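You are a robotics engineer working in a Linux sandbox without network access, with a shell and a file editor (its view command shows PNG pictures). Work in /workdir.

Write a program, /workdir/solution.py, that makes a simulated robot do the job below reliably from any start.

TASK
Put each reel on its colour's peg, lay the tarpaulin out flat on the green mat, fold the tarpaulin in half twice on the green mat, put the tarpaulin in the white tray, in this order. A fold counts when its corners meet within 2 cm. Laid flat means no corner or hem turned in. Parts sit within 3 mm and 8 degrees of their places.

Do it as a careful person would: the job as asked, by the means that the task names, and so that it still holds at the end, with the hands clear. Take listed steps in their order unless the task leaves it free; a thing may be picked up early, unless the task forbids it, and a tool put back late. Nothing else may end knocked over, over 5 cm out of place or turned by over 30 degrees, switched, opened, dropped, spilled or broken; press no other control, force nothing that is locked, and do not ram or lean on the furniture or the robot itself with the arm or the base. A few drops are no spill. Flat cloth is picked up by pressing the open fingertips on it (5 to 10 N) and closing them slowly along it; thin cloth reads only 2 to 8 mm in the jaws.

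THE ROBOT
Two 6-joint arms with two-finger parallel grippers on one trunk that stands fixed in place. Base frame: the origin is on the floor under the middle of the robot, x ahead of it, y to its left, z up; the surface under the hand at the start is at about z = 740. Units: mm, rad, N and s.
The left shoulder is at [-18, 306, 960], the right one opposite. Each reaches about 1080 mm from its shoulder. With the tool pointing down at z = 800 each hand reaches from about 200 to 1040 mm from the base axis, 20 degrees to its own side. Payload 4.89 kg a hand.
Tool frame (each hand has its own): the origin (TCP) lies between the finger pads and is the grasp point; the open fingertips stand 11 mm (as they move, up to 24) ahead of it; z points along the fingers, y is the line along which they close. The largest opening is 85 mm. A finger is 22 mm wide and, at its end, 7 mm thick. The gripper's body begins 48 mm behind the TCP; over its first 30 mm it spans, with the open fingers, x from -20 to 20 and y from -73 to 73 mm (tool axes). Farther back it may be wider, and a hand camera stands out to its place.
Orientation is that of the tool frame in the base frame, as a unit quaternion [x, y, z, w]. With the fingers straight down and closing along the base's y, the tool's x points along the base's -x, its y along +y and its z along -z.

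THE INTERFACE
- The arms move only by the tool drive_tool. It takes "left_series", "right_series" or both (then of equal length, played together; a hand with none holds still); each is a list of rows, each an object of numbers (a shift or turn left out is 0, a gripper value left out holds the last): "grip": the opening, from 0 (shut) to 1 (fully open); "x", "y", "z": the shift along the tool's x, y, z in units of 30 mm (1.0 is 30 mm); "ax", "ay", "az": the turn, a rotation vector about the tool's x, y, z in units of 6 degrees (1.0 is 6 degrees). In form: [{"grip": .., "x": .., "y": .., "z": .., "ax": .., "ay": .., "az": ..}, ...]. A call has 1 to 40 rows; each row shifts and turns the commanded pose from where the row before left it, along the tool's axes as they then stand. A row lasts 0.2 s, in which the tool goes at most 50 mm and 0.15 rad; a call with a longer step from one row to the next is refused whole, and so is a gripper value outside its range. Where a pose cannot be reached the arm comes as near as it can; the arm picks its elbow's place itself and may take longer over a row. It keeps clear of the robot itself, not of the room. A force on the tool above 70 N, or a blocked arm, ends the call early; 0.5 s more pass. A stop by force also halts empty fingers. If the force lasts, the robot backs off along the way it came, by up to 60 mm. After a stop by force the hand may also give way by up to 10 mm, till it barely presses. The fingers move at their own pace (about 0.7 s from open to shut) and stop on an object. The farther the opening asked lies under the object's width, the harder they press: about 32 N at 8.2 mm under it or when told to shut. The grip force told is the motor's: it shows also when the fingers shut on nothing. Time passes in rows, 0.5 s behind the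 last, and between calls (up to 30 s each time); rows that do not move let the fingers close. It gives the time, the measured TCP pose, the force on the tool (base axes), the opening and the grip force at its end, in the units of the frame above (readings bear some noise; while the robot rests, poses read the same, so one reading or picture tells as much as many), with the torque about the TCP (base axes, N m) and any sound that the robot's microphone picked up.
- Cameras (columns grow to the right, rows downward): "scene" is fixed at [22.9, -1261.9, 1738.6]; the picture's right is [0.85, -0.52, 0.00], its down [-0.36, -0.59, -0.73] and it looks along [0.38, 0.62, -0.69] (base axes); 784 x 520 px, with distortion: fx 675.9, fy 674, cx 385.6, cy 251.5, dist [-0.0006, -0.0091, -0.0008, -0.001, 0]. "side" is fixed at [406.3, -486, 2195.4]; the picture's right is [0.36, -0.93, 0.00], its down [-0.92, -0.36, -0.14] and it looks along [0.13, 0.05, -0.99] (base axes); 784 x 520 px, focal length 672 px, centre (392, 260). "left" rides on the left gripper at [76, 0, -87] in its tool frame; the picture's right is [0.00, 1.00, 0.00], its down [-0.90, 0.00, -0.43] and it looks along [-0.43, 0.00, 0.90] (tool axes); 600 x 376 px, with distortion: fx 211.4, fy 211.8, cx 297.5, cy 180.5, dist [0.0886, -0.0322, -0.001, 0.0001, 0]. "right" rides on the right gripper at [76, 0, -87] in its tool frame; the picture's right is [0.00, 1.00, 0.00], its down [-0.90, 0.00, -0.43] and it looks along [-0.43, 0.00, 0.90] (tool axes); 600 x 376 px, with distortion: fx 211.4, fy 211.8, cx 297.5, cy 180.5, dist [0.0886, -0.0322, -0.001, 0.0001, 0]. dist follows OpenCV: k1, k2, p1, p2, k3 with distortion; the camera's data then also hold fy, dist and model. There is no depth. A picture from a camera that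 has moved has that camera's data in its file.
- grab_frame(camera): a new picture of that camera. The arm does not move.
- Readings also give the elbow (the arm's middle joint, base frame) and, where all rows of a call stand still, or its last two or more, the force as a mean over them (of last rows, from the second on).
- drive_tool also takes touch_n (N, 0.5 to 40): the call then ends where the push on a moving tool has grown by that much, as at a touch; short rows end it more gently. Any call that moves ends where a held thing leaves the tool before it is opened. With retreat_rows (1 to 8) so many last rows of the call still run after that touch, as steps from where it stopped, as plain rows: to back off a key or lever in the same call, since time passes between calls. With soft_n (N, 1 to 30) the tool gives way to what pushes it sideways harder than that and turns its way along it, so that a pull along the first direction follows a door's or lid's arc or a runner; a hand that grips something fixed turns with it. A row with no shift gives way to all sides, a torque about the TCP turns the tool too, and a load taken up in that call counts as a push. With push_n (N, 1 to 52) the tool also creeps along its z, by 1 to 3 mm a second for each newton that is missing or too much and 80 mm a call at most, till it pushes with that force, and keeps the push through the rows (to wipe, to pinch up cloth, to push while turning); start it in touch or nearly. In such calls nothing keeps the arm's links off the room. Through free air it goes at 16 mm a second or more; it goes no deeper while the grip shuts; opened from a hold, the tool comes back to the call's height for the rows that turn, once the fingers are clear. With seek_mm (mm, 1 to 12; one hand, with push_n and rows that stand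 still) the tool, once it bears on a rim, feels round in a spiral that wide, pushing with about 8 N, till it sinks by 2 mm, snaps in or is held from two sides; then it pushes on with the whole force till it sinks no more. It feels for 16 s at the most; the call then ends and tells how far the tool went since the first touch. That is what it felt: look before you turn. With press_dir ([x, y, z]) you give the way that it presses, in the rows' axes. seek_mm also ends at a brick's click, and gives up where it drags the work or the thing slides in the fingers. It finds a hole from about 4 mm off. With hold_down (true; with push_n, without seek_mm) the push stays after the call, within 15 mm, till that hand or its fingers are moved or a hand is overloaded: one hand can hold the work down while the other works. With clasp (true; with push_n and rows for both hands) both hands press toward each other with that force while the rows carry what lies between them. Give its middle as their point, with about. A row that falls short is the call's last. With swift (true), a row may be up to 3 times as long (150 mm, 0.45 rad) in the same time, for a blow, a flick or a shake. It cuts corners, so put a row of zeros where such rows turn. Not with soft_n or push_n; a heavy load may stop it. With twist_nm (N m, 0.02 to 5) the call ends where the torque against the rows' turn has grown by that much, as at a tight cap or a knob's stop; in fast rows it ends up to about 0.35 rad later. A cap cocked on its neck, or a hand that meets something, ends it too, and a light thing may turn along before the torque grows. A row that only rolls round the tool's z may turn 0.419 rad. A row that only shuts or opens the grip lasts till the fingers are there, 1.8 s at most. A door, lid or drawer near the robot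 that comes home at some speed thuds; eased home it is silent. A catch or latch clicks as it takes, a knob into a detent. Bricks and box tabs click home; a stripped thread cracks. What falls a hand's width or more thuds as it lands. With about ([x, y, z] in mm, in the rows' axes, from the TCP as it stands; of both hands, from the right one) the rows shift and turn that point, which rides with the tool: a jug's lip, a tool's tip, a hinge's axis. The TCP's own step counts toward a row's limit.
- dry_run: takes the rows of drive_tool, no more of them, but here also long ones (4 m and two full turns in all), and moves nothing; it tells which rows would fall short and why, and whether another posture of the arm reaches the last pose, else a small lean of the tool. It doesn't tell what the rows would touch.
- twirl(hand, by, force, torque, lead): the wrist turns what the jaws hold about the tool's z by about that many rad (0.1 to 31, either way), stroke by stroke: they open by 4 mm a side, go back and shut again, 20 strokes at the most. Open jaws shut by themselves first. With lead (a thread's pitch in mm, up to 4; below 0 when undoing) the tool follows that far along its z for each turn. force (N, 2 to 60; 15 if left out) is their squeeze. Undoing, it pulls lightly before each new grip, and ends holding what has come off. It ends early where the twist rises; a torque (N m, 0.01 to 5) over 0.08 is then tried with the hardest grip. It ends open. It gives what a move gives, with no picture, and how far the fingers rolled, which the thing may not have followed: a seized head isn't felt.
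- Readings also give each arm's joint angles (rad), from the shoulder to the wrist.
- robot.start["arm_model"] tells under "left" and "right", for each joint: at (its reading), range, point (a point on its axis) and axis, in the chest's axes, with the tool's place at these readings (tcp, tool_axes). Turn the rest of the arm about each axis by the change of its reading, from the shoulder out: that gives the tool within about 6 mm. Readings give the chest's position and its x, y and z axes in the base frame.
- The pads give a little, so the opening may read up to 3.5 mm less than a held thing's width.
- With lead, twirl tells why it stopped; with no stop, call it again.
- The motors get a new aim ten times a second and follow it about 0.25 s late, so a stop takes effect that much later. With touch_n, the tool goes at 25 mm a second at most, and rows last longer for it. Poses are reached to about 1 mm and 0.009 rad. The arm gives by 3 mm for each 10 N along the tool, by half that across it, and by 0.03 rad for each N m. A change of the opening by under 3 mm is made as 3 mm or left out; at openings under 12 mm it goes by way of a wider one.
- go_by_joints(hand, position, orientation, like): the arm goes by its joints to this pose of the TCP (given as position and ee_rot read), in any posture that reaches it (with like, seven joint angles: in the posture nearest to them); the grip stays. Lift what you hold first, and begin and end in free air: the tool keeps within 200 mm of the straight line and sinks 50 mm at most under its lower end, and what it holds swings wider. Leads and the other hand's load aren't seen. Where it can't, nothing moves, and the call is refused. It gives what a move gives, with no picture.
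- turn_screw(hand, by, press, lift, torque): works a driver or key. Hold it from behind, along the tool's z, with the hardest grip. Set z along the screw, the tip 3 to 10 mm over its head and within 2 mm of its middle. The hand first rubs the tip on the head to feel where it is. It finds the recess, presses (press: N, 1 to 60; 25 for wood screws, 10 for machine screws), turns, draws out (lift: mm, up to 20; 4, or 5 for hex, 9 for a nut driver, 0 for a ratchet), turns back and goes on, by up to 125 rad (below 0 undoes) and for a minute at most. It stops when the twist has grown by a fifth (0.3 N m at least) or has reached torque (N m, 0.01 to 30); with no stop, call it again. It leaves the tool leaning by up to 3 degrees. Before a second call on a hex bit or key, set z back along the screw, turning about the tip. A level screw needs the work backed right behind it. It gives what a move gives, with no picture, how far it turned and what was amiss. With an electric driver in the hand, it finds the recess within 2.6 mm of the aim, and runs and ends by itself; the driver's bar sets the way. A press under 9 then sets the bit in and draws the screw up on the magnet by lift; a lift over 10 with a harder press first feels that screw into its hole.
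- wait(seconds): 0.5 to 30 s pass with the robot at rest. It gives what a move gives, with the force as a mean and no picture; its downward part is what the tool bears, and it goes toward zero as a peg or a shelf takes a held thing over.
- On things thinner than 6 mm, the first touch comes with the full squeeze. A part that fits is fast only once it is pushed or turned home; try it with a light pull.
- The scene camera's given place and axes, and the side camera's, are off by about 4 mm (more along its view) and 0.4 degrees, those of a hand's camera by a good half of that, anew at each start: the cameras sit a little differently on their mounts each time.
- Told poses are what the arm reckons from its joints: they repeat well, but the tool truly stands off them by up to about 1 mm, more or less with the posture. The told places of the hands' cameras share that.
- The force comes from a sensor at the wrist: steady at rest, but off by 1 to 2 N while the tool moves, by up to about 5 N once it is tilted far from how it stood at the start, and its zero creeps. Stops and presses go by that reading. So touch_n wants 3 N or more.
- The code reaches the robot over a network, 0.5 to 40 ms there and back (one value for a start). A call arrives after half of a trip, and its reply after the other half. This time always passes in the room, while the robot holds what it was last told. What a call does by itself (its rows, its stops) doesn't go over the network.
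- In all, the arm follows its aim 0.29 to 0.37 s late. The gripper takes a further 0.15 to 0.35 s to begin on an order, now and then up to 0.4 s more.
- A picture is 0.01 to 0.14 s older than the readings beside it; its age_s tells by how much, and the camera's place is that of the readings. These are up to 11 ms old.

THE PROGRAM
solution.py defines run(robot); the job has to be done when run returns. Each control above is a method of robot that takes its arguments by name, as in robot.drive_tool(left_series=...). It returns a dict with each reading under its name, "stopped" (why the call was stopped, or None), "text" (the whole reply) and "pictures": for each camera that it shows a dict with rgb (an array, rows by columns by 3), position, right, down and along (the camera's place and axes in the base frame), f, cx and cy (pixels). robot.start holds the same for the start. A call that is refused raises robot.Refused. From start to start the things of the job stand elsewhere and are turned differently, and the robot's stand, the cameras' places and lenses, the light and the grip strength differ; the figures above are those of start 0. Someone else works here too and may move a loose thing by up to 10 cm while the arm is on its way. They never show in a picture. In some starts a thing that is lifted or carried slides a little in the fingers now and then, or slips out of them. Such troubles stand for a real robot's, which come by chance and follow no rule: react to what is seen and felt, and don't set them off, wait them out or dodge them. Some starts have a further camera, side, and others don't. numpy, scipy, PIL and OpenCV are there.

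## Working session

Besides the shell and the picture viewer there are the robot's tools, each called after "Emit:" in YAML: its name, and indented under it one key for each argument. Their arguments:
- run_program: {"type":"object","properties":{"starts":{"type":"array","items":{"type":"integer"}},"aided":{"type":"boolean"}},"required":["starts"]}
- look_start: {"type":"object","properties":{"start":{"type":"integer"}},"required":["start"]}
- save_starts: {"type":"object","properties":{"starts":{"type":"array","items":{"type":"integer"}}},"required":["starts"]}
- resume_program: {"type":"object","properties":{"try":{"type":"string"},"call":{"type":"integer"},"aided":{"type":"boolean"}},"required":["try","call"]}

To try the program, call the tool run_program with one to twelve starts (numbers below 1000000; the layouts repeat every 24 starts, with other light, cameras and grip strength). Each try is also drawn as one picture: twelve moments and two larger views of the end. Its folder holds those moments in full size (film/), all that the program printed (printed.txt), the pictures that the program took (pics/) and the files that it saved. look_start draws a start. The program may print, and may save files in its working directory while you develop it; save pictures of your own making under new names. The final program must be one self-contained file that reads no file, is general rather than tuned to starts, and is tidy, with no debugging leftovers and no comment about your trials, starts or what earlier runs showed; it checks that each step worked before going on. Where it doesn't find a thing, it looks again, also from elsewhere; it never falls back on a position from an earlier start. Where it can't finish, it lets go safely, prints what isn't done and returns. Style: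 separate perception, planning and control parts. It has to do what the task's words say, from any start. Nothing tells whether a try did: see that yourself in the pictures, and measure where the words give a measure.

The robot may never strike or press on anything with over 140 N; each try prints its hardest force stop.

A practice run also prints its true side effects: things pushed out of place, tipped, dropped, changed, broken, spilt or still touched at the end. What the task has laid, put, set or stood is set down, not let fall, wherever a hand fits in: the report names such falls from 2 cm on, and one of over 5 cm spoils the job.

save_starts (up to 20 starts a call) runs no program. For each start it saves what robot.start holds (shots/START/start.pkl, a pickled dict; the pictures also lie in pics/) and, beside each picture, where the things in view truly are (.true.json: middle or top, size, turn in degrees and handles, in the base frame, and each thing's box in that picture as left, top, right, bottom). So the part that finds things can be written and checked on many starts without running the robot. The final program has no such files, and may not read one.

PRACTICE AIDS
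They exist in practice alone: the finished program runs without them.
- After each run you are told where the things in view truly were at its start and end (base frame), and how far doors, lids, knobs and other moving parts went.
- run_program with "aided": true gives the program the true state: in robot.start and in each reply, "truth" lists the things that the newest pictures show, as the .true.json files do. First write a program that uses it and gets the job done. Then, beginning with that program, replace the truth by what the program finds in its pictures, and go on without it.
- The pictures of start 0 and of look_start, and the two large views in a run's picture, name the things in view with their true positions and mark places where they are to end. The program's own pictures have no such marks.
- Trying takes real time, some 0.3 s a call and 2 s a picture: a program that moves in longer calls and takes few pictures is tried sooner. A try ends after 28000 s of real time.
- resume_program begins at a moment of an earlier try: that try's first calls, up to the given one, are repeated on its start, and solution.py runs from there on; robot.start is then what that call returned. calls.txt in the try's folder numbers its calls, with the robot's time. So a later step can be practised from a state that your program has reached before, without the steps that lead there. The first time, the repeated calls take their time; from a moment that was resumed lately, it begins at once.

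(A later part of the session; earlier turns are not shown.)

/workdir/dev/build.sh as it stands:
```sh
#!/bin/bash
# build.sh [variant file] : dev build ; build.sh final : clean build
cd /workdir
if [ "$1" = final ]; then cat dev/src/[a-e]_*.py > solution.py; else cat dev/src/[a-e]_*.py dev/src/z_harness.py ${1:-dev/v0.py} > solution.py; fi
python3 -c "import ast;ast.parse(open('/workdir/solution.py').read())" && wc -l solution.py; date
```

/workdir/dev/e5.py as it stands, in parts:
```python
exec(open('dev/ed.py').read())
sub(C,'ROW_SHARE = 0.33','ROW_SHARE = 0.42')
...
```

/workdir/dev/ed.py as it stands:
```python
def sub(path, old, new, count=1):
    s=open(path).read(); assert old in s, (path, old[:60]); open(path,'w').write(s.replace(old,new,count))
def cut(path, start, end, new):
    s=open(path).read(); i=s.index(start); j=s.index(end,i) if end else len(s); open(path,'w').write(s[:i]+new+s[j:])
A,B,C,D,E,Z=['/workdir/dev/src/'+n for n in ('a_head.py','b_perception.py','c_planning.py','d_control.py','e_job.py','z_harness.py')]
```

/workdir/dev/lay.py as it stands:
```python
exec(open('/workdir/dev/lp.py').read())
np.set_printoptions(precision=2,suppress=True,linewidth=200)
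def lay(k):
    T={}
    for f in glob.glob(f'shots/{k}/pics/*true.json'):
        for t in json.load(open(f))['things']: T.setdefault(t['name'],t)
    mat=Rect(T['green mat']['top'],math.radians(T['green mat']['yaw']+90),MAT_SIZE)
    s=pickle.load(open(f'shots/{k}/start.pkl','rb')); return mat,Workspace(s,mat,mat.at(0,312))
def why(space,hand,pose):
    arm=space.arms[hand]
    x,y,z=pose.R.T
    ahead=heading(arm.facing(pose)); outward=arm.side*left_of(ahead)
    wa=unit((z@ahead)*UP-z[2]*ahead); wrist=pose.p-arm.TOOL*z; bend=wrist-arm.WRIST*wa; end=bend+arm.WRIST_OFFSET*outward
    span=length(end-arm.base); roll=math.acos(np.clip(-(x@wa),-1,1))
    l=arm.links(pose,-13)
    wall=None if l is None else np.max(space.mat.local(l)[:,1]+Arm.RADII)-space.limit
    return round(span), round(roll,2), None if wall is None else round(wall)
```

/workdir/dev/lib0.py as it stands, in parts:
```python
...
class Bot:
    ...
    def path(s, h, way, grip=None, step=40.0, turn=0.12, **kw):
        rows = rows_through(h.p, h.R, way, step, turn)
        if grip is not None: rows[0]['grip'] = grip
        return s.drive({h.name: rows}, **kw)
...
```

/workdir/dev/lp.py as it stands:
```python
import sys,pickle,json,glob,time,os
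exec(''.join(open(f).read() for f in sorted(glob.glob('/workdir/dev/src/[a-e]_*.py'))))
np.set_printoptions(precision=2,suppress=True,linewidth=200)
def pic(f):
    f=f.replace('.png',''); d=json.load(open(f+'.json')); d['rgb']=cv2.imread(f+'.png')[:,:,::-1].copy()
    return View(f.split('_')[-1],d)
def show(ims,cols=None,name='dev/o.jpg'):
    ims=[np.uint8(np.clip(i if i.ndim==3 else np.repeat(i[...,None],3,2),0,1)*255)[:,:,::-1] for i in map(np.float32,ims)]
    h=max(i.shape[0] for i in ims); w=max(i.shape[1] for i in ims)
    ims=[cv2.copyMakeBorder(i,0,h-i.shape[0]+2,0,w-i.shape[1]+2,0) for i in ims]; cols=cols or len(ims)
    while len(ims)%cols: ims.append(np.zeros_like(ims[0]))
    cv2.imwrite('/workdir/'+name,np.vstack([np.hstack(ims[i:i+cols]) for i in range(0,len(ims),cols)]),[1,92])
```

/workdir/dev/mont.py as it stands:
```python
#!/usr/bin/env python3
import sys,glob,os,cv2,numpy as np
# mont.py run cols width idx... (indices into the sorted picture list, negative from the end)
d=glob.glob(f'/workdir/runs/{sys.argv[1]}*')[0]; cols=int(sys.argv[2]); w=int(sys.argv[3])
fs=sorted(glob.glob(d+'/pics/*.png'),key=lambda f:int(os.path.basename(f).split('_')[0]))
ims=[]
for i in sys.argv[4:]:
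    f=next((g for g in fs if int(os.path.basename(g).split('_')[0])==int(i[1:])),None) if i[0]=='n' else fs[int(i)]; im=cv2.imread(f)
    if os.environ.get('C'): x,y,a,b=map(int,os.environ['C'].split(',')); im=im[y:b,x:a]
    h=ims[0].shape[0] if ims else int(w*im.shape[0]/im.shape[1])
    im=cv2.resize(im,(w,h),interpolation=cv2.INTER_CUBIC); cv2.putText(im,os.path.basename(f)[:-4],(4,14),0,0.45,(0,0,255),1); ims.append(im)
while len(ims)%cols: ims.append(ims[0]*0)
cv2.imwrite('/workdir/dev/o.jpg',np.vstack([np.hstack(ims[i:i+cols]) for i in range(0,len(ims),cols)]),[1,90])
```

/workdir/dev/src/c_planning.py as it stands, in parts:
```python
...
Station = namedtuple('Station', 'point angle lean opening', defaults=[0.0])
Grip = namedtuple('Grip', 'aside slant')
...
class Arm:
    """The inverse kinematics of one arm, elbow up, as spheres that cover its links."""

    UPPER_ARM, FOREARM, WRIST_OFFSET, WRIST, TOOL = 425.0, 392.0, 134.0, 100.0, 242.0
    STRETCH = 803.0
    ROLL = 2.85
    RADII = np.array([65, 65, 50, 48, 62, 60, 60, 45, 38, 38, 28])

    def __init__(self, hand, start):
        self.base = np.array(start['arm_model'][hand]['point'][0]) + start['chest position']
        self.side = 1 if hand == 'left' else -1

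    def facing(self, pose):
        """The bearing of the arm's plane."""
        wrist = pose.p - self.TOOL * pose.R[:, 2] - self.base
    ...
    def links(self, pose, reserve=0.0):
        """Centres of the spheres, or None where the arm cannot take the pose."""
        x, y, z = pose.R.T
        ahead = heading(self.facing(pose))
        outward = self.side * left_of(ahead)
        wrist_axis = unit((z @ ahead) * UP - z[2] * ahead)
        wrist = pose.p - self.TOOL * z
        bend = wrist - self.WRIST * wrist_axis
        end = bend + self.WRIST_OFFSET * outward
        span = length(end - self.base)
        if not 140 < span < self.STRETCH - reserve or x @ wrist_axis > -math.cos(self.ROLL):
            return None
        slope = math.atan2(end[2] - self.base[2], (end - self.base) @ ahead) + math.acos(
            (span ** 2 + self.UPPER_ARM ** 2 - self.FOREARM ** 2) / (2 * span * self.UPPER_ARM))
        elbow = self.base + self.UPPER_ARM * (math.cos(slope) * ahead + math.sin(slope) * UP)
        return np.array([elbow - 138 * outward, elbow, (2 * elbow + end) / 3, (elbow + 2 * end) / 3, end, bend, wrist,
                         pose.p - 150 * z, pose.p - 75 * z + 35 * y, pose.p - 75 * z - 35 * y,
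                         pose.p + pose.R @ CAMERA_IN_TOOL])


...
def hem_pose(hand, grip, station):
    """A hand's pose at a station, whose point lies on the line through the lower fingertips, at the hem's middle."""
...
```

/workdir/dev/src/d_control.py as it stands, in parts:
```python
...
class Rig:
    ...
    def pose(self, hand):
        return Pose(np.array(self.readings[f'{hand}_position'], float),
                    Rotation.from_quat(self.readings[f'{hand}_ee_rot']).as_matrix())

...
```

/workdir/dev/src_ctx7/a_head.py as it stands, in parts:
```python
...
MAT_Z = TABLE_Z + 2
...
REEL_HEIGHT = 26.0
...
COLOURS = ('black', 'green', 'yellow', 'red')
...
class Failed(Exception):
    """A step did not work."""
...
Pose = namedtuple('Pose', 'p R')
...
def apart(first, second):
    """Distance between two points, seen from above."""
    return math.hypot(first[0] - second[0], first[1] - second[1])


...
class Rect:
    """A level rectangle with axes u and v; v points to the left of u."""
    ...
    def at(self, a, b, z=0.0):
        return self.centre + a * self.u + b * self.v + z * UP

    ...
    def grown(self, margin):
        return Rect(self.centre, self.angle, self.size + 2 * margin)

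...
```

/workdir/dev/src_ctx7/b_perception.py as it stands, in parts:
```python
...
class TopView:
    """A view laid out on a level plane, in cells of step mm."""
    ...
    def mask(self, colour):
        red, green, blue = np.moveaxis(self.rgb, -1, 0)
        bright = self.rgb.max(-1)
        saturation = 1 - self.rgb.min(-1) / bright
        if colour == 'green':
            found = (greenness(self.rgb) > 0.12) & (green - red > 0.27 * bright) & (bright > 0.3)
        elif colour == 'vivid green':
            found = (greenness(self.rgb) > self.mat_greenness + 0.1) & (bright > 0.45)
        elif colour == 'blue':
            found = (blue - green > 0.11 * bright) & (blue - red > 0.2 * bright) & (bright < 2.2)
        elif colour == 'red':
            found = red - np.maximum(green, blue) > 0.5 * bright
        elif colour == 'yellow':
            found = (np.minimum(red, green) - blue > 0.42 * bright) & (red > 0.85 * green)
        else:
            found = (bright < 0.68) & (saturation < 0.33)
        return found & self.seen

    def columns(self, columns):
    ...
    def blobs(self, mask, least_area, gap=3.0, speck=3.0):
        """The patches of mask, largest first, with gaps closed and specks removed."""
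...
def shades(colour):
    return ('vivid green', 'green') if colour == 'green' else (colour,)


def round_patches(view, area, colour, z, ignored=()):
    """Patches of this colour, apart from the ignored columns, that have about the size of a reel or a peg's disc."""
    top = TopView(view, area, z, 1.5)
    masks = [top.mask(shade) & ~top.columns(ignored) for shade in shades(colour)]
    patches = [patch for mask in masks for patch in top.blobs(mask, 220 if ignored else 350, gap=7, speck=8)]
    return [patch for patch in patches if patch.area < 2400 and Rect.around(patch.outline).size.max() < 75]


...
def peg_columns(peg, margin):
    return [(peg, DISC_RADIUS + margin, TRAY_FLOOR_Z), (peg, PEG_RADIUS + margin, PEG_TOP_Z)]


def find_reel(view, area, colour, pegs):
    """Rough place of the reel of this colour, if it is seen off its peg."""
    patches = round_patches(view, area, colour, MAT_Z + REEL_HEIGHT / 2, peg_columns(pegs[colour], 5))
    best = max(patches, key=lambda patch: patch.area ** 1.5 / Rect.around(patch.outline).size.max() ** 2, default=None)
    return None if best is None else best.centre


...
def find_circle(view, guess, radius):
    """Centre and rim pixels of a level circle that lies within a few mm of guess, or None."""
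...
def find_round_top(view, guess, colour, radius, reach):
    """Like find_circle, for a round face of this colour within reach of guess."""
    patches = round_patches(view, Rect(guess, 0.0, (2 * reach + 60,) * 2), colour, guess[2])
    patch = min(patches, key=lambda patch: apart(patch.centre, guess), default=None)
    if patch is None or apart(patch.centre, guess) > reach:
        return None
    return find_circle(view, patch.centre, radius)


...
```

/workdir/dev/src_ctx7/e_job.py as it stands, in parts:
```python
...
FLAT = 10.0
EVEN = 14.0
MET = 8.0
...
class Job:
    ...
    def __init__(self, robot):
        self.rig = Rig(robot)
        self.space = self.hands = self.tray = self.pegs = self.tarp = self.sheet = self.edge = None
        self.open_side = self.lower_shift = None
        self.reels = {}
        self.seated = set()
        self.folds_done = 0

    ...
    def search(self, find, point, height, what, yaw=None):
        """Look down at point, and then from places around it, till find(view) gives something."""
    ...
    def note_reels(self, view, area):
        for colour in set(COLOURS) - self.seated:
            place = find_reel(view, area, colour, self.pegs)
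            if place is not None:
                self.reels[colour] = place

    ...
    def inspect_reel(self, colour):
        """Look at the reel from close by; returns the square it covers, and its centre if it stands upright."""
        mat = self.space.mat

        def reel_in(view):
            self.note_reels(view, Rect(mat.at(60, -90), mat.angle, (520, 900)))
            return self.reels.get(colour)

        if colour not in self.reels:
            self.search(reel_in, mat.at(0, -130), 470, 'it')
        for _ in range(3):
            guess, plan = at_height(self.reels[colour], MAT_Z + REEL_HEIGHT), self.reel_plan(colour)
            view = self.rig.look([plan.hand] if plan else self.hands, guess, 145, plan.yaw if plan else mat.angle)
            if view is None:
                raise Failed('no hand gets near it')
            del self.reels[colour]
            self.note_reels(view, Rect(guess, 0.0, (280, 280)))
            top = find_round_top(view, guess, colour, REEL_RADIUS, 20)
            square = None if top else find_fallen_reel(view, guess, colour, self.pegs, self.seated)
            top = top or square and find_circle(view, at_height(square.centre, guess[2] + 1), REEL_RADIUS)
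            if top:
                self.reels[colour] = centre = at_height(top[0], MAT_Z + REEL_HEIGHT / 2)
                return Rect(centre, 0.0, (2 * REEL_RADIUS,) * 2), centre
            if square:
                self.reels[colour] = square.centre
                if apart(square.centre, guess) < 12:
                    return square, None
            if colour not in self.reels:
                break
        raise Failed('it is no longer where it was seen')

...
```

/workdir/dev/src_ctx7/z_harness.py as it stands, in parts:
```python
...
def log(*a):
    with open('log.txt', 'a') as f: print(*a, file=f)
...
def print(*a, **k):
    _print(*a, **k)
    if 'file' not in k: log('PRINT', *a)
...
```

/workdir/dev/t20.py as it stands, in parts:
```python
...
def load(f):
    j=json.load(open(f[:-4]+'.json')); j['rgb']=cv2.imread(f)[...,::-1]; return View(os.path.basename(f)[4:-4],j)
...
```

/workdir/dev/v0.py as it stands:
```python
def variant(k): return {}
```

View /workdir/dev/o.jpg

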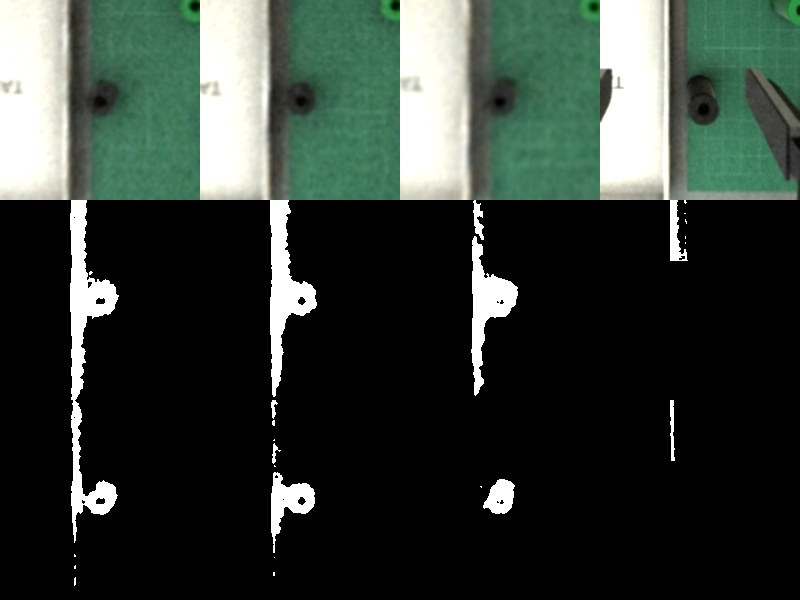

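```bash
cd /workdir; cat > dev/t21.py <<'E'
exec(open('dev/lay.py').read())
s=pickle.load(open('shots/5/start.pkl','rb')); print(np.array(s['arm_model']['left']['range']))
def info(k,hand,p,slant=0.0,lean=0.7):
    mat,space=lay(k); pose=hem_pose(hand,Grip(0,slant),Station(np.zeros(3),mat.angle,lean,85.)); pose=Pose(np.array(p,float),pose.R)
    L=space.arms[hand].links(pose); b=space.arms[hand].base
    print(k,hand,p,why(space,hand,pose), None if L is None else [(round(apart(x,b)),round(x[2]-b[2])) for x in L[[1,4,5,6,7,10]]])
info(5,'left',[425.6,253.3,841.4]); info(5,'left',[427.7,252.6,746.1]); info(5,'left',[467,252.6,741])
info(4,'left',[475,259,841]);info(4,'left',[478,259,741]); info(8,'left',[326,102.8,840]); info(8,'left',[329,102.8,741]); info(8,'right',[329,-28,741])
info(0,'right',[370.6,-372.3,841.1],-0.1);info(0,'right',[370.3,-372.2,832],-0.1);info(0,'right',[373.6,-374,763],-0.1)
E
python3 dev/t21.py; grep -A4 -E "^  dry" runs/035_start0/log.txt | cut -c1-120 | head -12
```

```text
[[-2.97  2.97]
 [-1.66  1.95]
 [ 0.    0.  ]
 [ 0.03  2.86]
 [-1.15  4.76]
 [-2.97  2.97]
 [-3.05  3.05]]
5 left [425.6, 253.3, 841.4] (155, 1.46, -240) [(158, 395), (155, 3), (205, 3), (268, 67), (316, -4), (322, -52)]
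5 left [427.7, 252.6, 746.1] (183, 1.46, -243) [(341, 254), (157, -93), (207, -93), (270, -29), (318, -99), (325, -147)]
5 left [467, 252.6, 741] (217, 1.47, -245) [(328, 270), (193, -98), (235, -98), (302, -34), (352, -104), (362, -152)]
4 left [475, 259, 841] (197, 1.49, -233) [(163, 392), (197, 2), (238, 2), (305, 66), (357, -4), (369, -52)]
4 left [478, 259, 741] (223, 1.49, -240) [(326, 273), (200, -98), (241, -98), (307, -34), (359, -104), (372, -152)]
8 left [326, 102.8, 840] (222, 0.88, -172) [(144, 400), (221, 16), (259, 16), (336, 65), (360, -5), (320, -53)]
8 left [329, 102.8, 741] (238, 0.88, -232) [(300, 301), (222, -84), (260, -84), (337, -34), (361, -104), (322, -152)]
8 right [329, -28, 741] (305, 0.75, -520) [(286, 314), (295, -77), (324, -77), (408, -34), (428, -104), (381, -152)]
0 right [370.6, -372.3, 841.1] (154, 0.69, -469) [(85, 416), (151, 30), (202, 30), (279, 65), (283, -5), (225, -47)]
0 right [370.3, -372.2, 832] (153, 0.69, -469) [(109, 411), (151, 21), (202, 21), (279, 56), (283, -14), (224, -56)]
0 right [373.6, -374, 763] (161, 0.7, -438) [(275, 324), (153, -49), (204, -49), (281, -13), (285, -83), (227, -125)]
  dry right hand would fall short: row 12 (row 12: the arm would m
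  dry every row is in reach
  #19 t220.2 r97 15 rows {} ('r', [379.0, -364.1, 841.2], [0.2, -0.3, 1.0], 85.2) 
  #20 t222.9 r103 10 rows {} ('r', [409.5, -394.0, 740.7], [0.2, -0.2, 1.2], 85.2) 
  #21 t224.8 r117 6 rows {} ('r', [410.6, -395.6, 777.1], [0.1, -0.3, 1.1], 85.2) 
  #22 t227.8 r141 12 rows {} ('r', [382.2, -366.5, 765.1], [0.8, -1.9, 4.5], 2.4) 
--
  dry every row is in reach
  #46 t276.1 r438 15 rows {} ('r', [424.0, -317.4, 841.6], [0.0, -0.4, 1.0], 85.2) 
  #47 t278.8 r446 10 rows {} ('r', [455.5, -348.1, 740.2], [-0.3, -0.1, 0.9], 85.2) 
  #48 t280.6 r458 6 rows {} ('r', [457.1, -348.7, 777.1], [0.3, -0.1, 0.6], 85.2) 
  #49 t283.7 r485 12 rows {} ('r', [427.8, -319.8, 765.3], [0.9, -0.9, 4.7], 4.3) 
```

```bash
cd /workdir; dev/m2.sh "037_start249 037_start244 037_start241" 3 500 -1 2>/dev/null; cat dev/m2.sh; for d in runs/0{2,3}*; do python3 - "$d" <<'E'
import sys,re,numpy as np
L=open(sys.argv[1]+'/log.txt').read().split('\n'); o=[]
for l in L:
    if l.startswith('TENT 0'):
        s=l.split('seen ')[1].split(' true')[0]
        o.append('T None' if s=='None' else 'T%.1f'%np.linalg.norm(eval(s),axis=1).max())
    elif re.match('TARP f[12]',l) and o: o.append(l[5:7]+':'+l.split()[-1])
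if o: print(sys.argv[1][5:],*o[:2], o[-1] if len(o)>2 else '',end=' | ')
E
done
```

```text
#!/bin/bash
# m2.sh "runs" cols width idx... : one row per run
cd /workdir; rs=$1; shift; i=0; for r in $rs; do python3 dev/mont.py $r "$@"; cp dev/o.jpg /tmp/m$i.jpg; i=$((i+1)); done
python3 -c "
import cv2,numpy as np
ims=[cv2.imread(f'/tmp/m{k}.jpg') for k in range($i)]; w=max(i.shape[1] for i in ims)
cv2.imwrite('dev/o.jpg',np.vstack([cv2.copyMakeBorder(i,0,0,0,w-i.shape[1],0) for i in ims]))"
027_start0 T11.3 f1:14.1 f1:13.0 | 027_start5 T12.3 f1:8.8 f2:20.7 | 027_start6 T9.7 f1:10.0 f2:23.6 | 027_start8 T8.9 f1:11.0 f2:19.2 | 027_start9 T6.4 f1:12.8 f2:25.5 | 034_start0 T10.8 f1:9.7 f2:50.3 | 034_start10 T11.2 f1:11.4 f2:13.5 | 034_start11 T10.0 f1:10.5 f2:12.1 | 034_start13 T12.3 f1:12.2 f2:14.7 | 034_start19 T10.5 f1:10.8 f2:17.2 | 034_start6 T8.9 f1:9.2 f2:14.4 | 037_start241 T7.3  | 037_start244 T10.4  | 037_start245 T9.1  | 037_start247 T10.5  | 037_start248 T9.7  | 037_start249 T11.1  | 037_start263 T15.4 T14.2 T16.7 | 
```

View /workdir/dev/o.jpg

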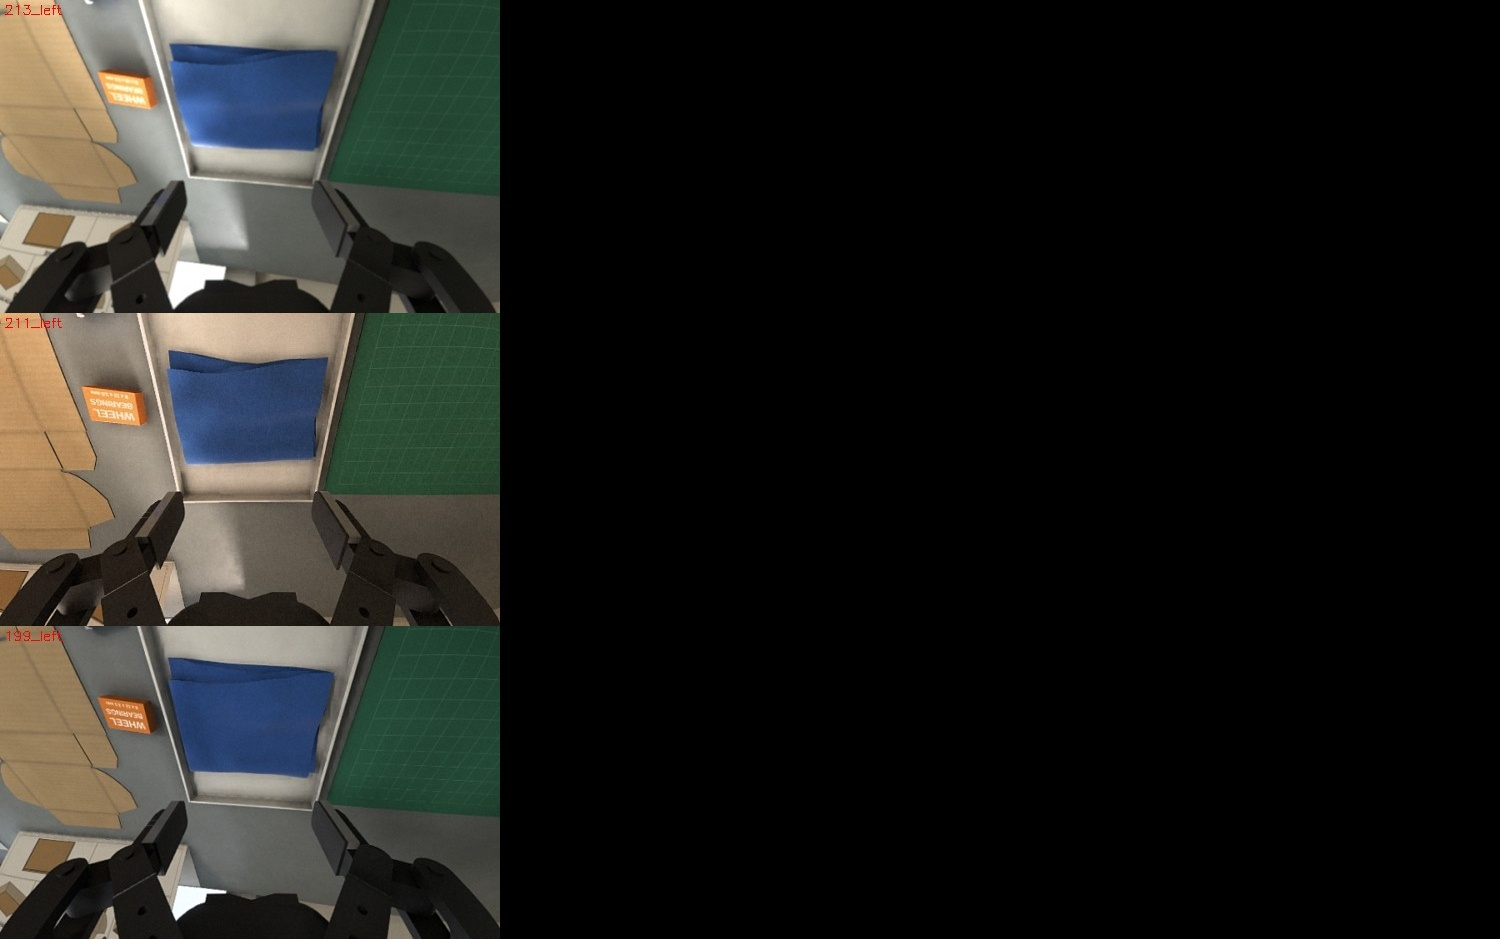

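```bash
cd /workdir; cat > dev/t22.py <<'E'
exec(open('/workdir/dev/lp.py').read())
v=pic('runs/037_start249/pics/213_left'); top=TopView(v,Rect((753,-198),0.0,(260,260)),MAT_Z+6)
print(v.mat_brightness, top.rgb[100,130], top.rgb[170,60], top.rgb[170,130])
show([top.rgb/3,top.mask('blue')])
import glob
for f in sorted(glob.glob('runs/037*')+glob.glob('runs/034*')):
    g=sorted(glob.glob(f+'/pics/*.png'))[-1]; v=pic(g); r=v.rgb.reshape(-1,3)/v.mat_brightness+1e-3; b=r.max(1)
    m=(r[:,2]-r[:,1]>0.11*b)&(r[:,2]-r[:,0]>0.2*b)
    if m.any(): print(f, np.percentile(b[m],[5,50,95,99.5]), np.percentile(1-r[m].min(1)/b[m],[5,50]))
E
python3 dev/t22.py
```

```text
0.2821274697780609 [0.66 1.08 1.79] [0.9  1.4  2.32] [0.61 1.01 1.66]
runs/034_start0 [0.73 1.28 1.57 1.71] [0.34 0.6 ]
runs/034_start10 [1.24 1.63 2.32 2.75] [0.55 0.65]
runs/034_start11 [1.25 1.57 1.78 1.97] [0.49 0.68]
runs/034_start13 [0.95 1.32 1.63 1.82] [0.57 0.68]
runs/034_start19 [1.14 1.41 2.19 2.59] [0.53 0.68]
runs/034_start6 [1.2  1.46 2.02 2.34] [0.5  0.66]
runs/037_start241 [1.22 1.52 1.64 1.71] [0.54 0.64]
runs/037_start242 [0.03 0.09 0.16 0.23] [0.22 0.48]
runs/037_start244 [1.15 1.4  1.89 2.23] [0.48 0.56]
runs/037_start245 [1.06 1.32 1.45 2.38] [0.54 0.64]
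runs/037_start247 [1.21 1.51 1.66 1.78] [0.5  0.66]
runs/037_start248 [1.02 1.28 1.93 2.22] [0.5  0.64]
runs/037_start249 [1.24 1.66 2.49 2.99] [0.5  0.62]
runs/037_start263 [0.58 1.2  1.33 1.63] [0.55 0.62]
```

View /workdir/dev/o.jpg

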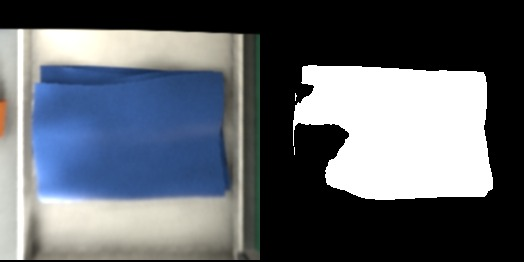

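```bash
cd /workdir; ls runs/037_start263/pics | grep png | tail -32 | tr '\n' ' '; python3 dev/mont.py 037_start263 3 500 -27 -24 -21 -20 -19 -18
```

```text
124_left.png 133_left.png 144_left.png 145_right.png 152_left.png 161_left.png 170_left.png 179_left.png 191_left.png 192_right.png 198_left.png 207_left.png 220_left.png 221_right.png 227_left.png 236_left.png 248_left.png 249_right.png 256_left.png 265_left.png 273_left.png 281_left.png 289_left.png 301_left.png 302_right.png 309_left.png 317_left.png 326_left.png 333_left.png 344_left.png 345_right.png 351_left.png 
```

View /workdir/dev/o.jpg

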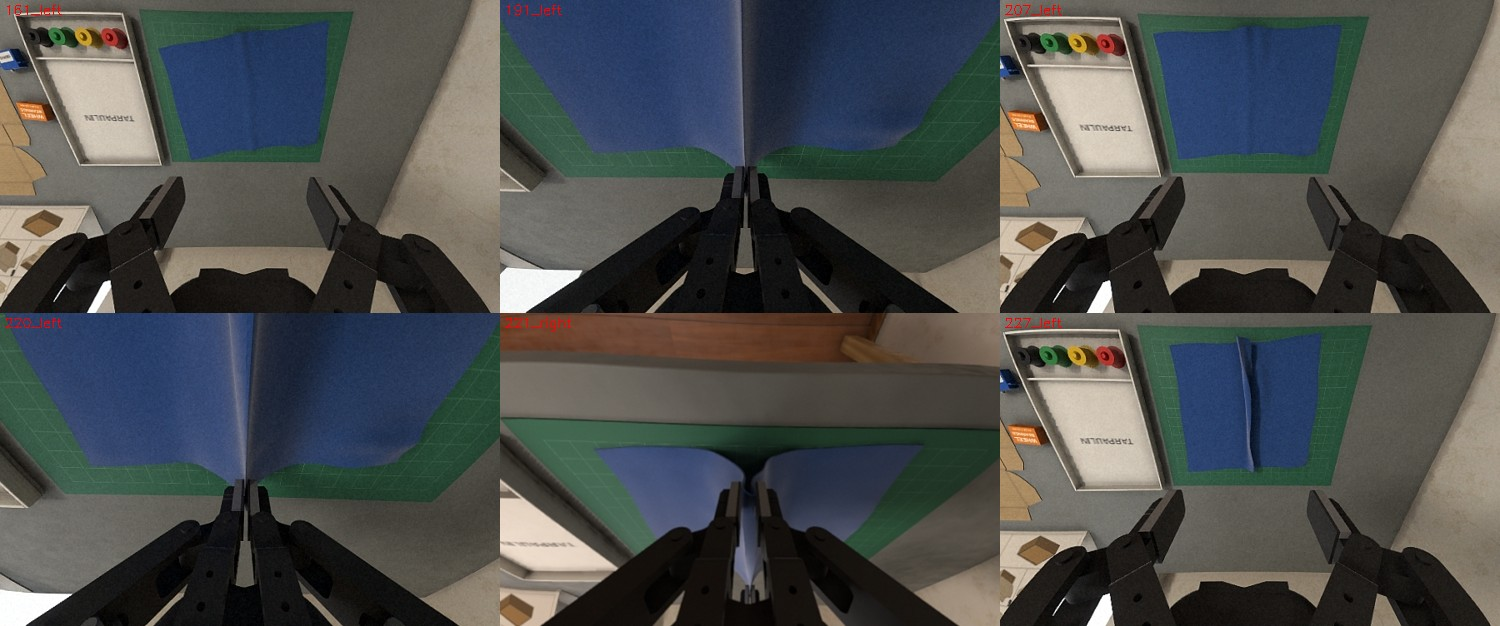

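```bash
cd /workdir; python3 - <<'E'
exec(open('dev/ed.py').read())
sub(B,"found = (blue - green > 0.11 * bright) & (blue - red > 0.2 * bright) & (bright < 2.2)",
      "found = (blue - green > 0.11 * bright) & (blue - red > np.where(bright < 2.2, 0.2, 0.42) * bright)")
sub(B,"""        else:
            found = (bright < 0.68) & (saturation < 0.33)
""","""        elif colour == 'deep black':
            found = (bright < 0.48) & ((saturation < 0.33) | (bright < 0.2))
        else:
            found = (bright < 0.68) & (saturation < 0.33)
""")
sub(B,"""    return ('vivid green', 'green') if colour == 'green' else (colour,)""",
"""    \"\"\"The masks in which a thing of this colour may stand out from the mat or from a shadow.\"\"\"
    return {'green': ('vivid green', 'green'), 'black': ('black', 'deep black')}.get(colour, (colour,))""")
sub(B,"""    patches = [patch for mask in masks for patch in top.blobs(mask, 220 if ignored else 350, gap=7, speck=8)]
""","""    patches = [patch for speck in (8, 19) for mask in masks
               for patch in top.blobs(mask, 220 if ignored else 350, gap=7, speck=speck)]
""")
sub(B,"""    patch = min(patches, key=lambda patch: apart(patch.centre, guess), default=None)
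    if patch is None or apart(patch.centre, guess) > reach:
        return None
    return find_circle(view, patch.centre, radius)
""","""    circles = (find_circle(view, patch.centre, radius) for patch in patches if apart(patch.centre, guess) < reach)
    return max(filter(None, circles), key=lambda circle: len(circle[1]), default=None)
""")
sub(B,'''def find_reel(view, area, colour, pegs):
    """Rough place of the reel of this colour, if it is seen off its peg."""
    patches = round_patches(view, area, colour, MAT_Z + REEL_HEIGHT / 2, peg_columns(pegs[colour], 5))
''','''def find_reel(view, area, colour, pegs, vain_places):
    """Rough place of the reel of this colour, if it is seen off its peg and off the places looked at in vain."""
    patches = round_patches(view, area, colour, MAT_Z + REEL_HEIGHT / 2, peg_columns(pegs[colour], 5))
    patches = [patch for patch in patches if all(apart(patch.centre, place) > 25 for place in vain_places)]
''')
sub(E,"place = find_reel(view, area, colour, self.pegs)","place = find_reel(view, area, colour, self.pegs, self.vain_places[colour])")
sub(E,"""        self.reels = {}
""","""        self.reels = {}
        self.vain_places = {colour: [] for colour in COLOURS}
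""")
sub(E,"""        if colour not in self.reels:
            self.search(reel_in, mat.at(0, -130), 470, 'it')
""","""        if colour not in self.reels:
            try:
                self.search(reel_in, mat.at(0, -130), 470, 'it')
            except Failed:
                self.vain_places[colour].clear()
                raise
""")
sub(E,"""        raise Failed('it is no longer where it was seen')""","""        self.vain_places[colour].append(guess)
        raise Failed('it is no longer where it was seen')""")
sub(E,"EVEN = 14.0","EVEN = 18.0")
sub(C,"""    STRETCH = 803.0
""","""    STRETCH = 803.0
    SHOULDER_ROOM = 172.0
""")
sub(C,"""        if not 140 < span < self.STRETCH - reserve or x @ wrist_axis > -math.cos(self.ROLL):
""","""        if (apart(end, self.base) < self.SHOULDER_ROOM or span > self.STRETCH - reserve
                or x @ wrist_axis > -math.cos(self.ROLL)):
""")
E
cat dev/t15.py; cat > dev/t23.py <<'E'
exec(open('/workdir/dev/lp.py').read())
import re,ast
new=dict(globals()); old={}; exec(''.join(open(f).read() for f in sorted(glob.glob('/workdir/dev/src_ctx7/[a-e]_*.py'))),old)
def pv(G,f):
    f=f[:-4]; d=json.load(open(f+'.json')); d['rgb']=cv2.imread(f+'.png')[:,:,::-1].copy(); return G['View'](f.split('_')[-1],d)
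n=0; t0=time.time()
for d in sorted(glob.glob('runs/0*')):
    fs=[f for f in sorted(glob.glob(d+'/pics/*.png')) if not os.path.basename(f).startswith('000')]
    if not fs or not os.path.exists(d+'/log.txt') or 'SURVEY' not in open(d+'/log.txt').read(): continue
    res=[]
    for G in (old,new):
        v=pv(G,fs[0]); fm=G['find_mat']([v]); pegs=fm and G['find_pegs'](v,fm[0].grown(330))
        res.append(pegs and {**{'p'+c:p for c,p in pegs.items()},**{c:G['find_reel'](v,fm[0].grown(120),c,pegs,*([[]] if G is new else [])) for c in COLOURS}})
    n+=1
    if not res[0] or not res[1]: print(d,bool(res[0]),bool(res[1])); continue
    bad={k:(res[0][k],res[1][k]) for k in res[0] if res[0][k] is None or res[1][k] is None or apart(res[0][k],res[1][k])>4}
    if bad: print(d,bad)
print(n,time.time()-t0)
pegs={c:np.array([590,y,745.]) for c,y in zip(COLOURS,(-170,-120,-70,-20))}
for k in ('038','040','042','045','047'):
    print(find_reel(pic(f'runs/037_start242/pics/{k}_left'),Rect((770,150),0.,(520,900)),'black',pegs,[]))
E
python3 dev/t23.py
```

```text
exec(open('/workdir/dev/lay.py').read())
for k in (0,1,4,5,6,8,9,11):
    mat,space=lay(k)
    side=np.clip(mat.local(40*left_of(heading(0)))[1],-97,97)
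    g=Station(mat.at(-215,side,745),mat.angle,SCOOP_LEAN)
    sh=sheet_with(np.array([mat.at(-235,side-86),mat.at(40,side-68),mat.at(34,side+112),mat.at(-235,side+86)]),None)
    t=time.time(); p=next(second_fold_plans(space,sh,g,-1),None)
    sh=sheet_with(Rect(mat.at(-170,side),mat.angle,(137,180)).corners(),None)
    q=next(stow_plans(space,sh,g,1,Rect(mat.at(43,-335),mat.angle,BAY_SIZE)),None)
    print(k,round(side),[x and ({h:np.round(v,1) for h,v in x.grips.items()},round(x.stations[-1].lean,2)) for x in (p,q)],round(time.time()-t,1))
runs/014_start18 {'green': (array([837.79, -40.91, 755.  ]), array([831.5, -36.5, 755. ]))}
54 75.56837940216064
[760.68  33.17 755.  ]
[756.27  31.7  755.  ]
[759.01  32.22 755.  ]
[760.22  33.4  755.  ]
[760.14  34.83 755.  ]
```

```bash
cd /workdir; sed -i 's/for k in (0,1,4,5,6,8,9,11)/for k in (0,1,2,4,5,6,8,9,10,11,13)/' dev/t15.py; python3 dev/t15.py | sed 's/array//g'
```

```text
0 -97 [({'right': ([-30. ,  -0.2])}, -0.2), ({'right': ([30., -0.])}, np.float64(-0.6))] 0.1
1 -97 [({'left': ([66., -0.]), 'right': ([-66.,   0.])}, -0.2), ({'left': ([70., -0.]), 'right': ([-70.,  -0.])}, np.float64(0.7))] 0.1
2 -97 [({'left': ([66., -0.]), 'right': ([-66.,   0.])}, -0.2), ({'left': ([70., -0.]), 'right': ([-70.,  -0.])}, np.float64(0.7))] 0.1
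4 -97 [({'left': ([66., -0.]), 'right': ([-66.,   0.])}, -0.2), ({'left': ([70., -0.]), 'right': ([-70.,  -0.])}, np.float64(0.7))] 0.1
5 -97 [({'left': ([66. , -0.2]), 'right': ([-66. ,   0.2])}, -0.2), ({'left': ([70. , -0.2]), 'right': ([-70. ,   0.1])}, np.float64(0.7))] 0.1
6 -97 [({'left': ([66., -0.]), 'right': ([-66. ,   0.1])}, -0.2), ({'left': ([70., -0.]), 'right': ([-70.,  -0.])}, np.float64(0.7))] 0.1
8 -97 [({'left': ([66., -0.]), 'right': ([-66.,   0.])}, -0.2), ({'left': ([70., -0.]), 'right': ([-70.,  -0.])}, np.float64(0.7))] 0.1
9 -97 [({'left': ([66., -0.]), 'right': ([-66.,   0.])}, -0.2), ({'left': ([70., -0.]), 'right': ([-70.,  -0.])}, np.float64(0.7))] 0.1
10 -97 [({'left': ([66., -0.]), 'right': ([-66.,   0.])}, -0.2), ({'left': ([70., -0.]), 'right': ([-70.,  -0.])}, np.float64(0.7))] 0.1
11 -97 [({'left': ([66., -0.]), 'right': ([-66. ,   0.5])}, -0.2), ({'left': ([70., -0.]), 'right': ([-70.,  -0.])}, np.float64(0.7))] 0.1
13 -97 [({'left': ([66., -0.]), 'right': ([-66.,   0.])}, -0.2), ({'left': ([70., -0.]), 'right': ([-70.,  -0.])}, np.float64(0.7))] 0.1
```

```bash
cd /workdir; dev/build.sh
```

```text
1872 solution.py
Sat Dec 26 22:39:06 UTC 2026
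```

Emit:
run_program:
  starts: [245,263,242,243,252,254,255,256,258,260,261,262]
  aided: true

```text
start 245: the program ran to its end; ended at 303 s after 163 calls; force stops 0; side effects: none; picture: runs/038_start245/film.png
truly, at the start (base frame, mm): red strap reel middle [605.0, 229.0, 755.0], turned 138.0 degrees; yellow strap reel middle [571.0, 157.0, 755.0], turned -148.0 degrees; green strap reel middle [695.0, 210.0, 755.0], turned -138.0 degrees; black strap reel middle [743.0, 138.0, 755.0], turned 52.0 degrees; tarpaulin middle [664.0, 613.0, 741.0], its own corners [[843.0, 749.0, 758.0], [490.0, 748.0, 739.0], [485.0, 478.0, 744.0], [846.0, 488.0, 742.0]], 100% lying open; green mat top [660.0, 290.0, 742.0], turned -90.0 degrees; white tray top [703.0, -45.0, 745.0], turned -90.0 degrees; white tray middle [665.0, -45.0, 758.0], turned -90.0 degrees; spare servo middle [582.0, -205.0, 750.0], turned -82.0 degrees; bearing packet middle [690.0, -205.0, 749.0], turned -96.0 degrees; spares box left front ear middle [575.0, -287.0, 741.0], turned to -0.0 degrees (shut 90.0, open 0.0); spares box left side middle [664.0, -287.0, 741.0], turned to -0.0 degrees (shut 90.0, open 0.0)
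truly, at the end (base frame, mm): red strap reel middle [540.0, 29.0, 758.0], turned 138.0 degrees; yellow strap reel middle [539.0, -21.0, 758.0], turned -148.0 degrees; green strap reel middle [540.0, -69.0, 758.0], turned -138.0 degrees; black strap reel middle [540.0, -118.0, 758.0], turned 51.0 degrees; tarpaulin middle [699.0, -43.0, 752.0], its own corners [[639.0, 44.0, 749.0], [640.0, 38.0, 748.0], [642.0, 42.0, 747.0], [651.0, 39.0, 746.0]], 26% lying open; green mat top [660.0, 290.0, 742.0], turned -90.0 degrees; white tray top [703.0, -45.0, 745.0], turned -90.0 degrees; spares box left front ear middle [575.0, -287.0, 741.0], turned to -0.0 degrees (shut 90.0, open 0.0); spares box inner wall middle [516.0, -400.0, 741.0], turned to -0.0 degrees (shut 90.0, open 0.0); spare servo middle [582.0, -205.0, 750.0], turned -82.0 degrees; spares box wall top middle [545.0, -400.0, 741.0], turned to -0.0 degrees (shut 90.0, open 0.0); spares box front wall middle [575.0, -400.0, 741.0], turned to -0.0 degrees (shut 90.0, open 0.0); spares box left side middle [664.0, -287.0, 741.0], turned to -0.0 degrees (shut 90.0, open 0.0); bearing packet middle [690.0, -205.0, 749.0], turned -96.0 degrees; spares box middle [664.0, -400.0, 741.0], turned -90.0 degrees; spares box right front ear middle [575.0, -513.0, 741.0], turned to -0.0 degrees (shut 90.0, open 0.0)
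truly, parts that move: spares box left front ear turns from 90 (shut) to 0 (open) degrees: -0 at the start, -0 to -0 on the way, -0 at the end; spares box left side turns from 90 (shut) to 0 (open) degrees: -0 at the start, -0 to -0 on the way, -0 at the end; spares box inner wall turns from 90 (shut) to 0 (open) degrees: -0 at the start, -0 to -0 on the way, -0 at the end; spares box wall top turns from 90 (shut) to 0 (open) degrees: -0 at the start, -0 to -0 on the way, -0 at the end; spares box front wall turns from 90 (shut) to 0 (open) degrees: -0 at the start, -0 to -0 on the way, -0 at the end; spares box left back ear turns from 90 (shut) to 0 (open) degrees: 0 at the start, 0 to 0 on the way, 0 at the end; spares box left lid wing turns from 90 (shut) to 0 (open) degrees: 0 at the start, 0 to 0 on the way, 0 at the end; spares box right side turns from 90 (shut) to 0 (open) degrees: -0 at the start, -0 to -0 on the way, -0 at the end
Done.

start 263: the program ran to its end; ended at 330 s after 186 calls; force stops 0; side effects: none; picture: runs/038_start263/film.png
truly, at the start (base frame, mm): red strap reel middle [778.0, 66.0, 755.0], turned -133.0 degrees; yellow strap reel middle [866.0, 92.0, 755.0], turned 13.0 degrees; green strap reel middle [810.0, 181.0, 755.0], turned 76.0 degrees; black strap reel middle [829.0, 263.0, 755.0], turned 41.0 degrees; tarpaulin middle [824.0, 571.0, 741.0], its own corners [[1013.0, 699.0, 754.0], [662.0, 697.0, 740.0], [637.0, 450.0, 744.0], [998.0, 434.0, 742.0]], 100% lying open; green mat top [810.0, 240.0, 742.0], turned -90.0 degrees; white tray top [853.0, -95.0, 745.0], turned -90.0 degrees; spare servo middle [732.0, -255.0, 750.0], turned -82.0 degrees; white tray middle [815.0, -95.0,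 758.0], turned -90.0 degrees; spares box left front ear middle [725.0, -337.0, 741.0], turned to -0.0 degrees (shut 90.0, open 0.0); bearing packet middle [840.0, -255.0, 749.0], turned -96.0 degrees; spares box left side middle [814.0, -337.0, 741.0], turned to -0.0 degrees (shut 90.0, open 0.0); spares box inner wall middle [666.0, -450.0, 741.0], turned to -0.0 degrees (shut 90.0, open 0.0)
truly, at the end (base frame, mm): red strap reel middle [690.0, -23.0, 758.0], turned -133.0 degrees; yellow strap reel middle [690.0, -71.0, 758.0], turned 14.0 degrees; green strap reel middle [690.0, -121.0, 758.0], turned 75.0 degrees; black strap reel middle [690.0, -169.0, 758.0], turned 42.0 degrees; tarpaulin middle [852.0, -92.0, 753.0], its own corners [[792.0, -7.0, 749.0], [794.0, -14.0, 748.0], [793.0, -6.0, 746.0], [805.0, -9.0, 746.0]], 25% lying open; green mat top [810.0, 240.0, 742.0], turned -90.0 degrees; white tray top [853.0, -95.0, 745.0], turned -90.0 degrees; spare servo middle [732.0, -255.0, 750.0], turned -82.0 degrees; spares box inner wall middle [666.0, -450.0, 741.0], turned to -0.0 degrees (shut 90.0, open 0.0); spares box left front ear middle [725.0, -337.0, 741.0], turned to -0.0 degrees (shut 90.0, open 0.0); spares box wall top middle [695.0, -450.0, 741.0], turned to -0.0 degrees (shut 90.0, open 0.0); spares box front wall middle [725.0, -450.0, 741.0], turned to -0.0 degrees (shut 90.0, open 0.0)
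truly, parts that move: spares box left front ear turns from 90 (shut) to 0 (open) degrees: -0 at the start, -0 to -0 on the way, -0 at the end; spares box left side turns from 90 (shut) to 0 (open) degrees: -0 at the start, -0 to -0 on the way, -0 at the end; spares box inner wall turns from 90 (shut) to 0 (open) degrees: -0 at the start, -0 to -0 on the way, -0 at the end; spares box wall top turns from 90 (shut) to 0 (open) degrees: -0 at the start, -0 to -0 on the way, -0 at the end; spares box front wall turns from 90 (shut) to 0 (open) degrees: -0 at the start, -0 to -0 on the way, -0 at the end; spares box left back ear turns from 90 (shut) to 0 (open) degrees: 0 at the start, 0 to 0 on the way, 0 at the end; spares box left lid wing turns from 90 (shut) to 0 (open) degrees: 0 at the start, 0 to 0 on the way, 0 at the end; spares box back wall turns from 90 (shut) to 0 (open) degrees: -0 at the start, -0 to -0 on the way, -0 at the end
Done.

start 242: the program ran to its end; ended at 150 s after 88 calls; force stops 0; side effects: none; picture: runs/038_start242/film.png
truly, at the start (base frame, mm): red strap reel middle [742.0, 225.0, 755.0], turned -7.0 degrees; yellow strap reel middle [786.0, 170.0, 755.0], turned -126.0 degrees; green strap reel middle [670.0, 137.0, 755.0], turned -120.0 degrees; black strap reel middle [819.0, 83.0, 755.0], turned 10.0 degrees; tarpaulin middle [671.0, 569.0, 741.0], its own corners [[862.0, 699.0, 742.0], [511.0, 699.0, 743.0], [483.0, 449.0, 741.0], [843.0, 431.0, 743.0]], 100% lying open; green mat top [710.0, 240.0, 742.0], turned -90.0 degrees; white tray top [753.0, -95.0, 745.0], turned -90.0 degrees; white tray middle [715.0, -95.0, 758.0], turned -90.0 degrees; spare servo middle [632.0, -255.0,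 750.0], turned -82.0 degrees; bearing packet middle [740.0, -255.0, 749.0], turned -96.0 degrees
truly, at the end (base frame, mm): red strap reel middle [742.0, 225.0, 755.0], turned -7.0 degrees; yellow strap reel middle [786.0, 170.0, 755.0], turned -126.0 degrees; green strap reel middle [610.0, -15.0, 760.0], turned 1.0 degrees; black strap reel middle [591.0, -168.0, 758.0], turned 18.0 degrees; tarpaulin middle [671.0, 569.0, 741.0], its own corners [[862.0, 699.0, 742.0], [511.0, 699.0, 743.0], [483.0, 449.0, 741.0], [843.0, 431.0, 743.0]], 100% lying open; green mat top [710.0, 240.0, 742.0], turned -90.0 degrees; white tray top [753.0, -95.0, 745.0], turned -90.0 degrees; spare servo middle [632.0, -255.0, 750.0], turned -82.0 degrees; spares box left front ear middle [625.0, -337.0, 741.0], turned to -0.0 degrees (shut 90.0, open 0.0); spares box inner wall middle [566.0, -450.0, 741.0], turned to -0.0 degrees (shut 90.0, open 0.0); spares box wall top middle [595.0, -450.0, 741.0], turned to -0.0 degrees (shut 90.0, open 0.0); spares box front wall middle [625.0, -450.0, 741.0], turned to -0.0 degrees (shut 90.0, open 0.0); spares box left side middle [714.0, -337.0, 741.0], turned to -0.0 degrees (shut 90.0, open 0.0); bearing packet middle [740.0, -255.0, 749.0], turned -96.0 degrees; spares box middle [714.0, -450.0, 741.0], turned -90.0 degrees; spares box right front ear middle [625.0, -563.0, 741.0], turned to -0.0 degrees (shut 90.0, open 0.0)
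truly, parts that move: spares box left front ear turns from 90 (shut) to 0 (open) degrees: -0 at the start, -0 to -0 on the way, -0 at the end; spares box left side turns from 90 (shut) to 0 (open) degrees: -0 at the start, -0 to -0 on the way, -0 at the end; spares box inner wall turns from 90 (shut) to 0 (open) degrees: -0 at the start, -0 to -0 on the way, -0 at the end; spares box wall top turns from 90 (shut) to 0 (open) degrees: -0 at the start, -0 to -0 on the way, -0 at the end; spares box front wall turns from 90 (shut) to 0 (open) degrees: -0 at the start, -0 to -0 on the way, -0 at the end; spares box left back ear turns from 90 (shut) to 0 (open) degrees: 0 at the start, 0 to 0 on the way, 0 at the end; spares box left lid wing turns from 90 (shut) to 0 (open) degrees: 0 at the start, 0 to 0 on the way, 0 at the end; spares box right front ear turns from 90 (shut) to 0 (open) degrees: -0 at the start, -0 to -0 on the way, -0 at the end
The green reel: stopped in row 6 (left hand): the held thing left the tool; the commanded pose is now the measured one.
The green reel: the fingers missed it.
The green reel: the fingers cannot get round it.
The green reel: the fingers missed it.
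The green reel: the fingers cannot get round it.
The green reel: the fingers missed it.
The green reel: the fingers cannot get round it.
The green reel: the fingers missed it.
Stopped: the green reel could not be put on its peg.
Not done: the green reel on its peg; the yellow reel on its peg; the red reel on its peg; laying the tarpaulin out; the first fold; the second fold; the tarpaulin in the tray.

start 243: the program ran to its end; ended at 257 s after 157 calls; force stops 0; side effects: none; picture: runs/038_start243/film.png
truly, at the start (base frame, mm): red strap reel middle [677.0, 112.0, 755.0], turned 63.0 degrees; yellow strap reel middle [624.0, 169.0, 755.0], turned -133.0 degrees; green strap reel middle [589.0, 241.0, 755.0], turned 76.0 degrees; black strap reel middle [775.0, 118.0, 755.0], turned 178.0 degrees; tarpaulin middle [674.0, 570.0, 742.0], its own corners [[857.0, 699.0, 756.0], [510.0, 698.0, 743.0], [493.0, 439.0, 742.0], [854.0, 442.0, 744.0]], 100% lying open; green mat top [710.0, 240.0, 742.0], turned -90.0 degrees; white tray top [753.0, -95.0, 745.0], turned -90.0 degrees; white tray middle [715.0, -95.0, 758.0], turned -90.0 degrees; spare servo middle [633.0, -254.0, 750.0], turned -82.0 degrees; bearing packet middle [740.0, -255.0, 749.0], turned -96.0 degrees
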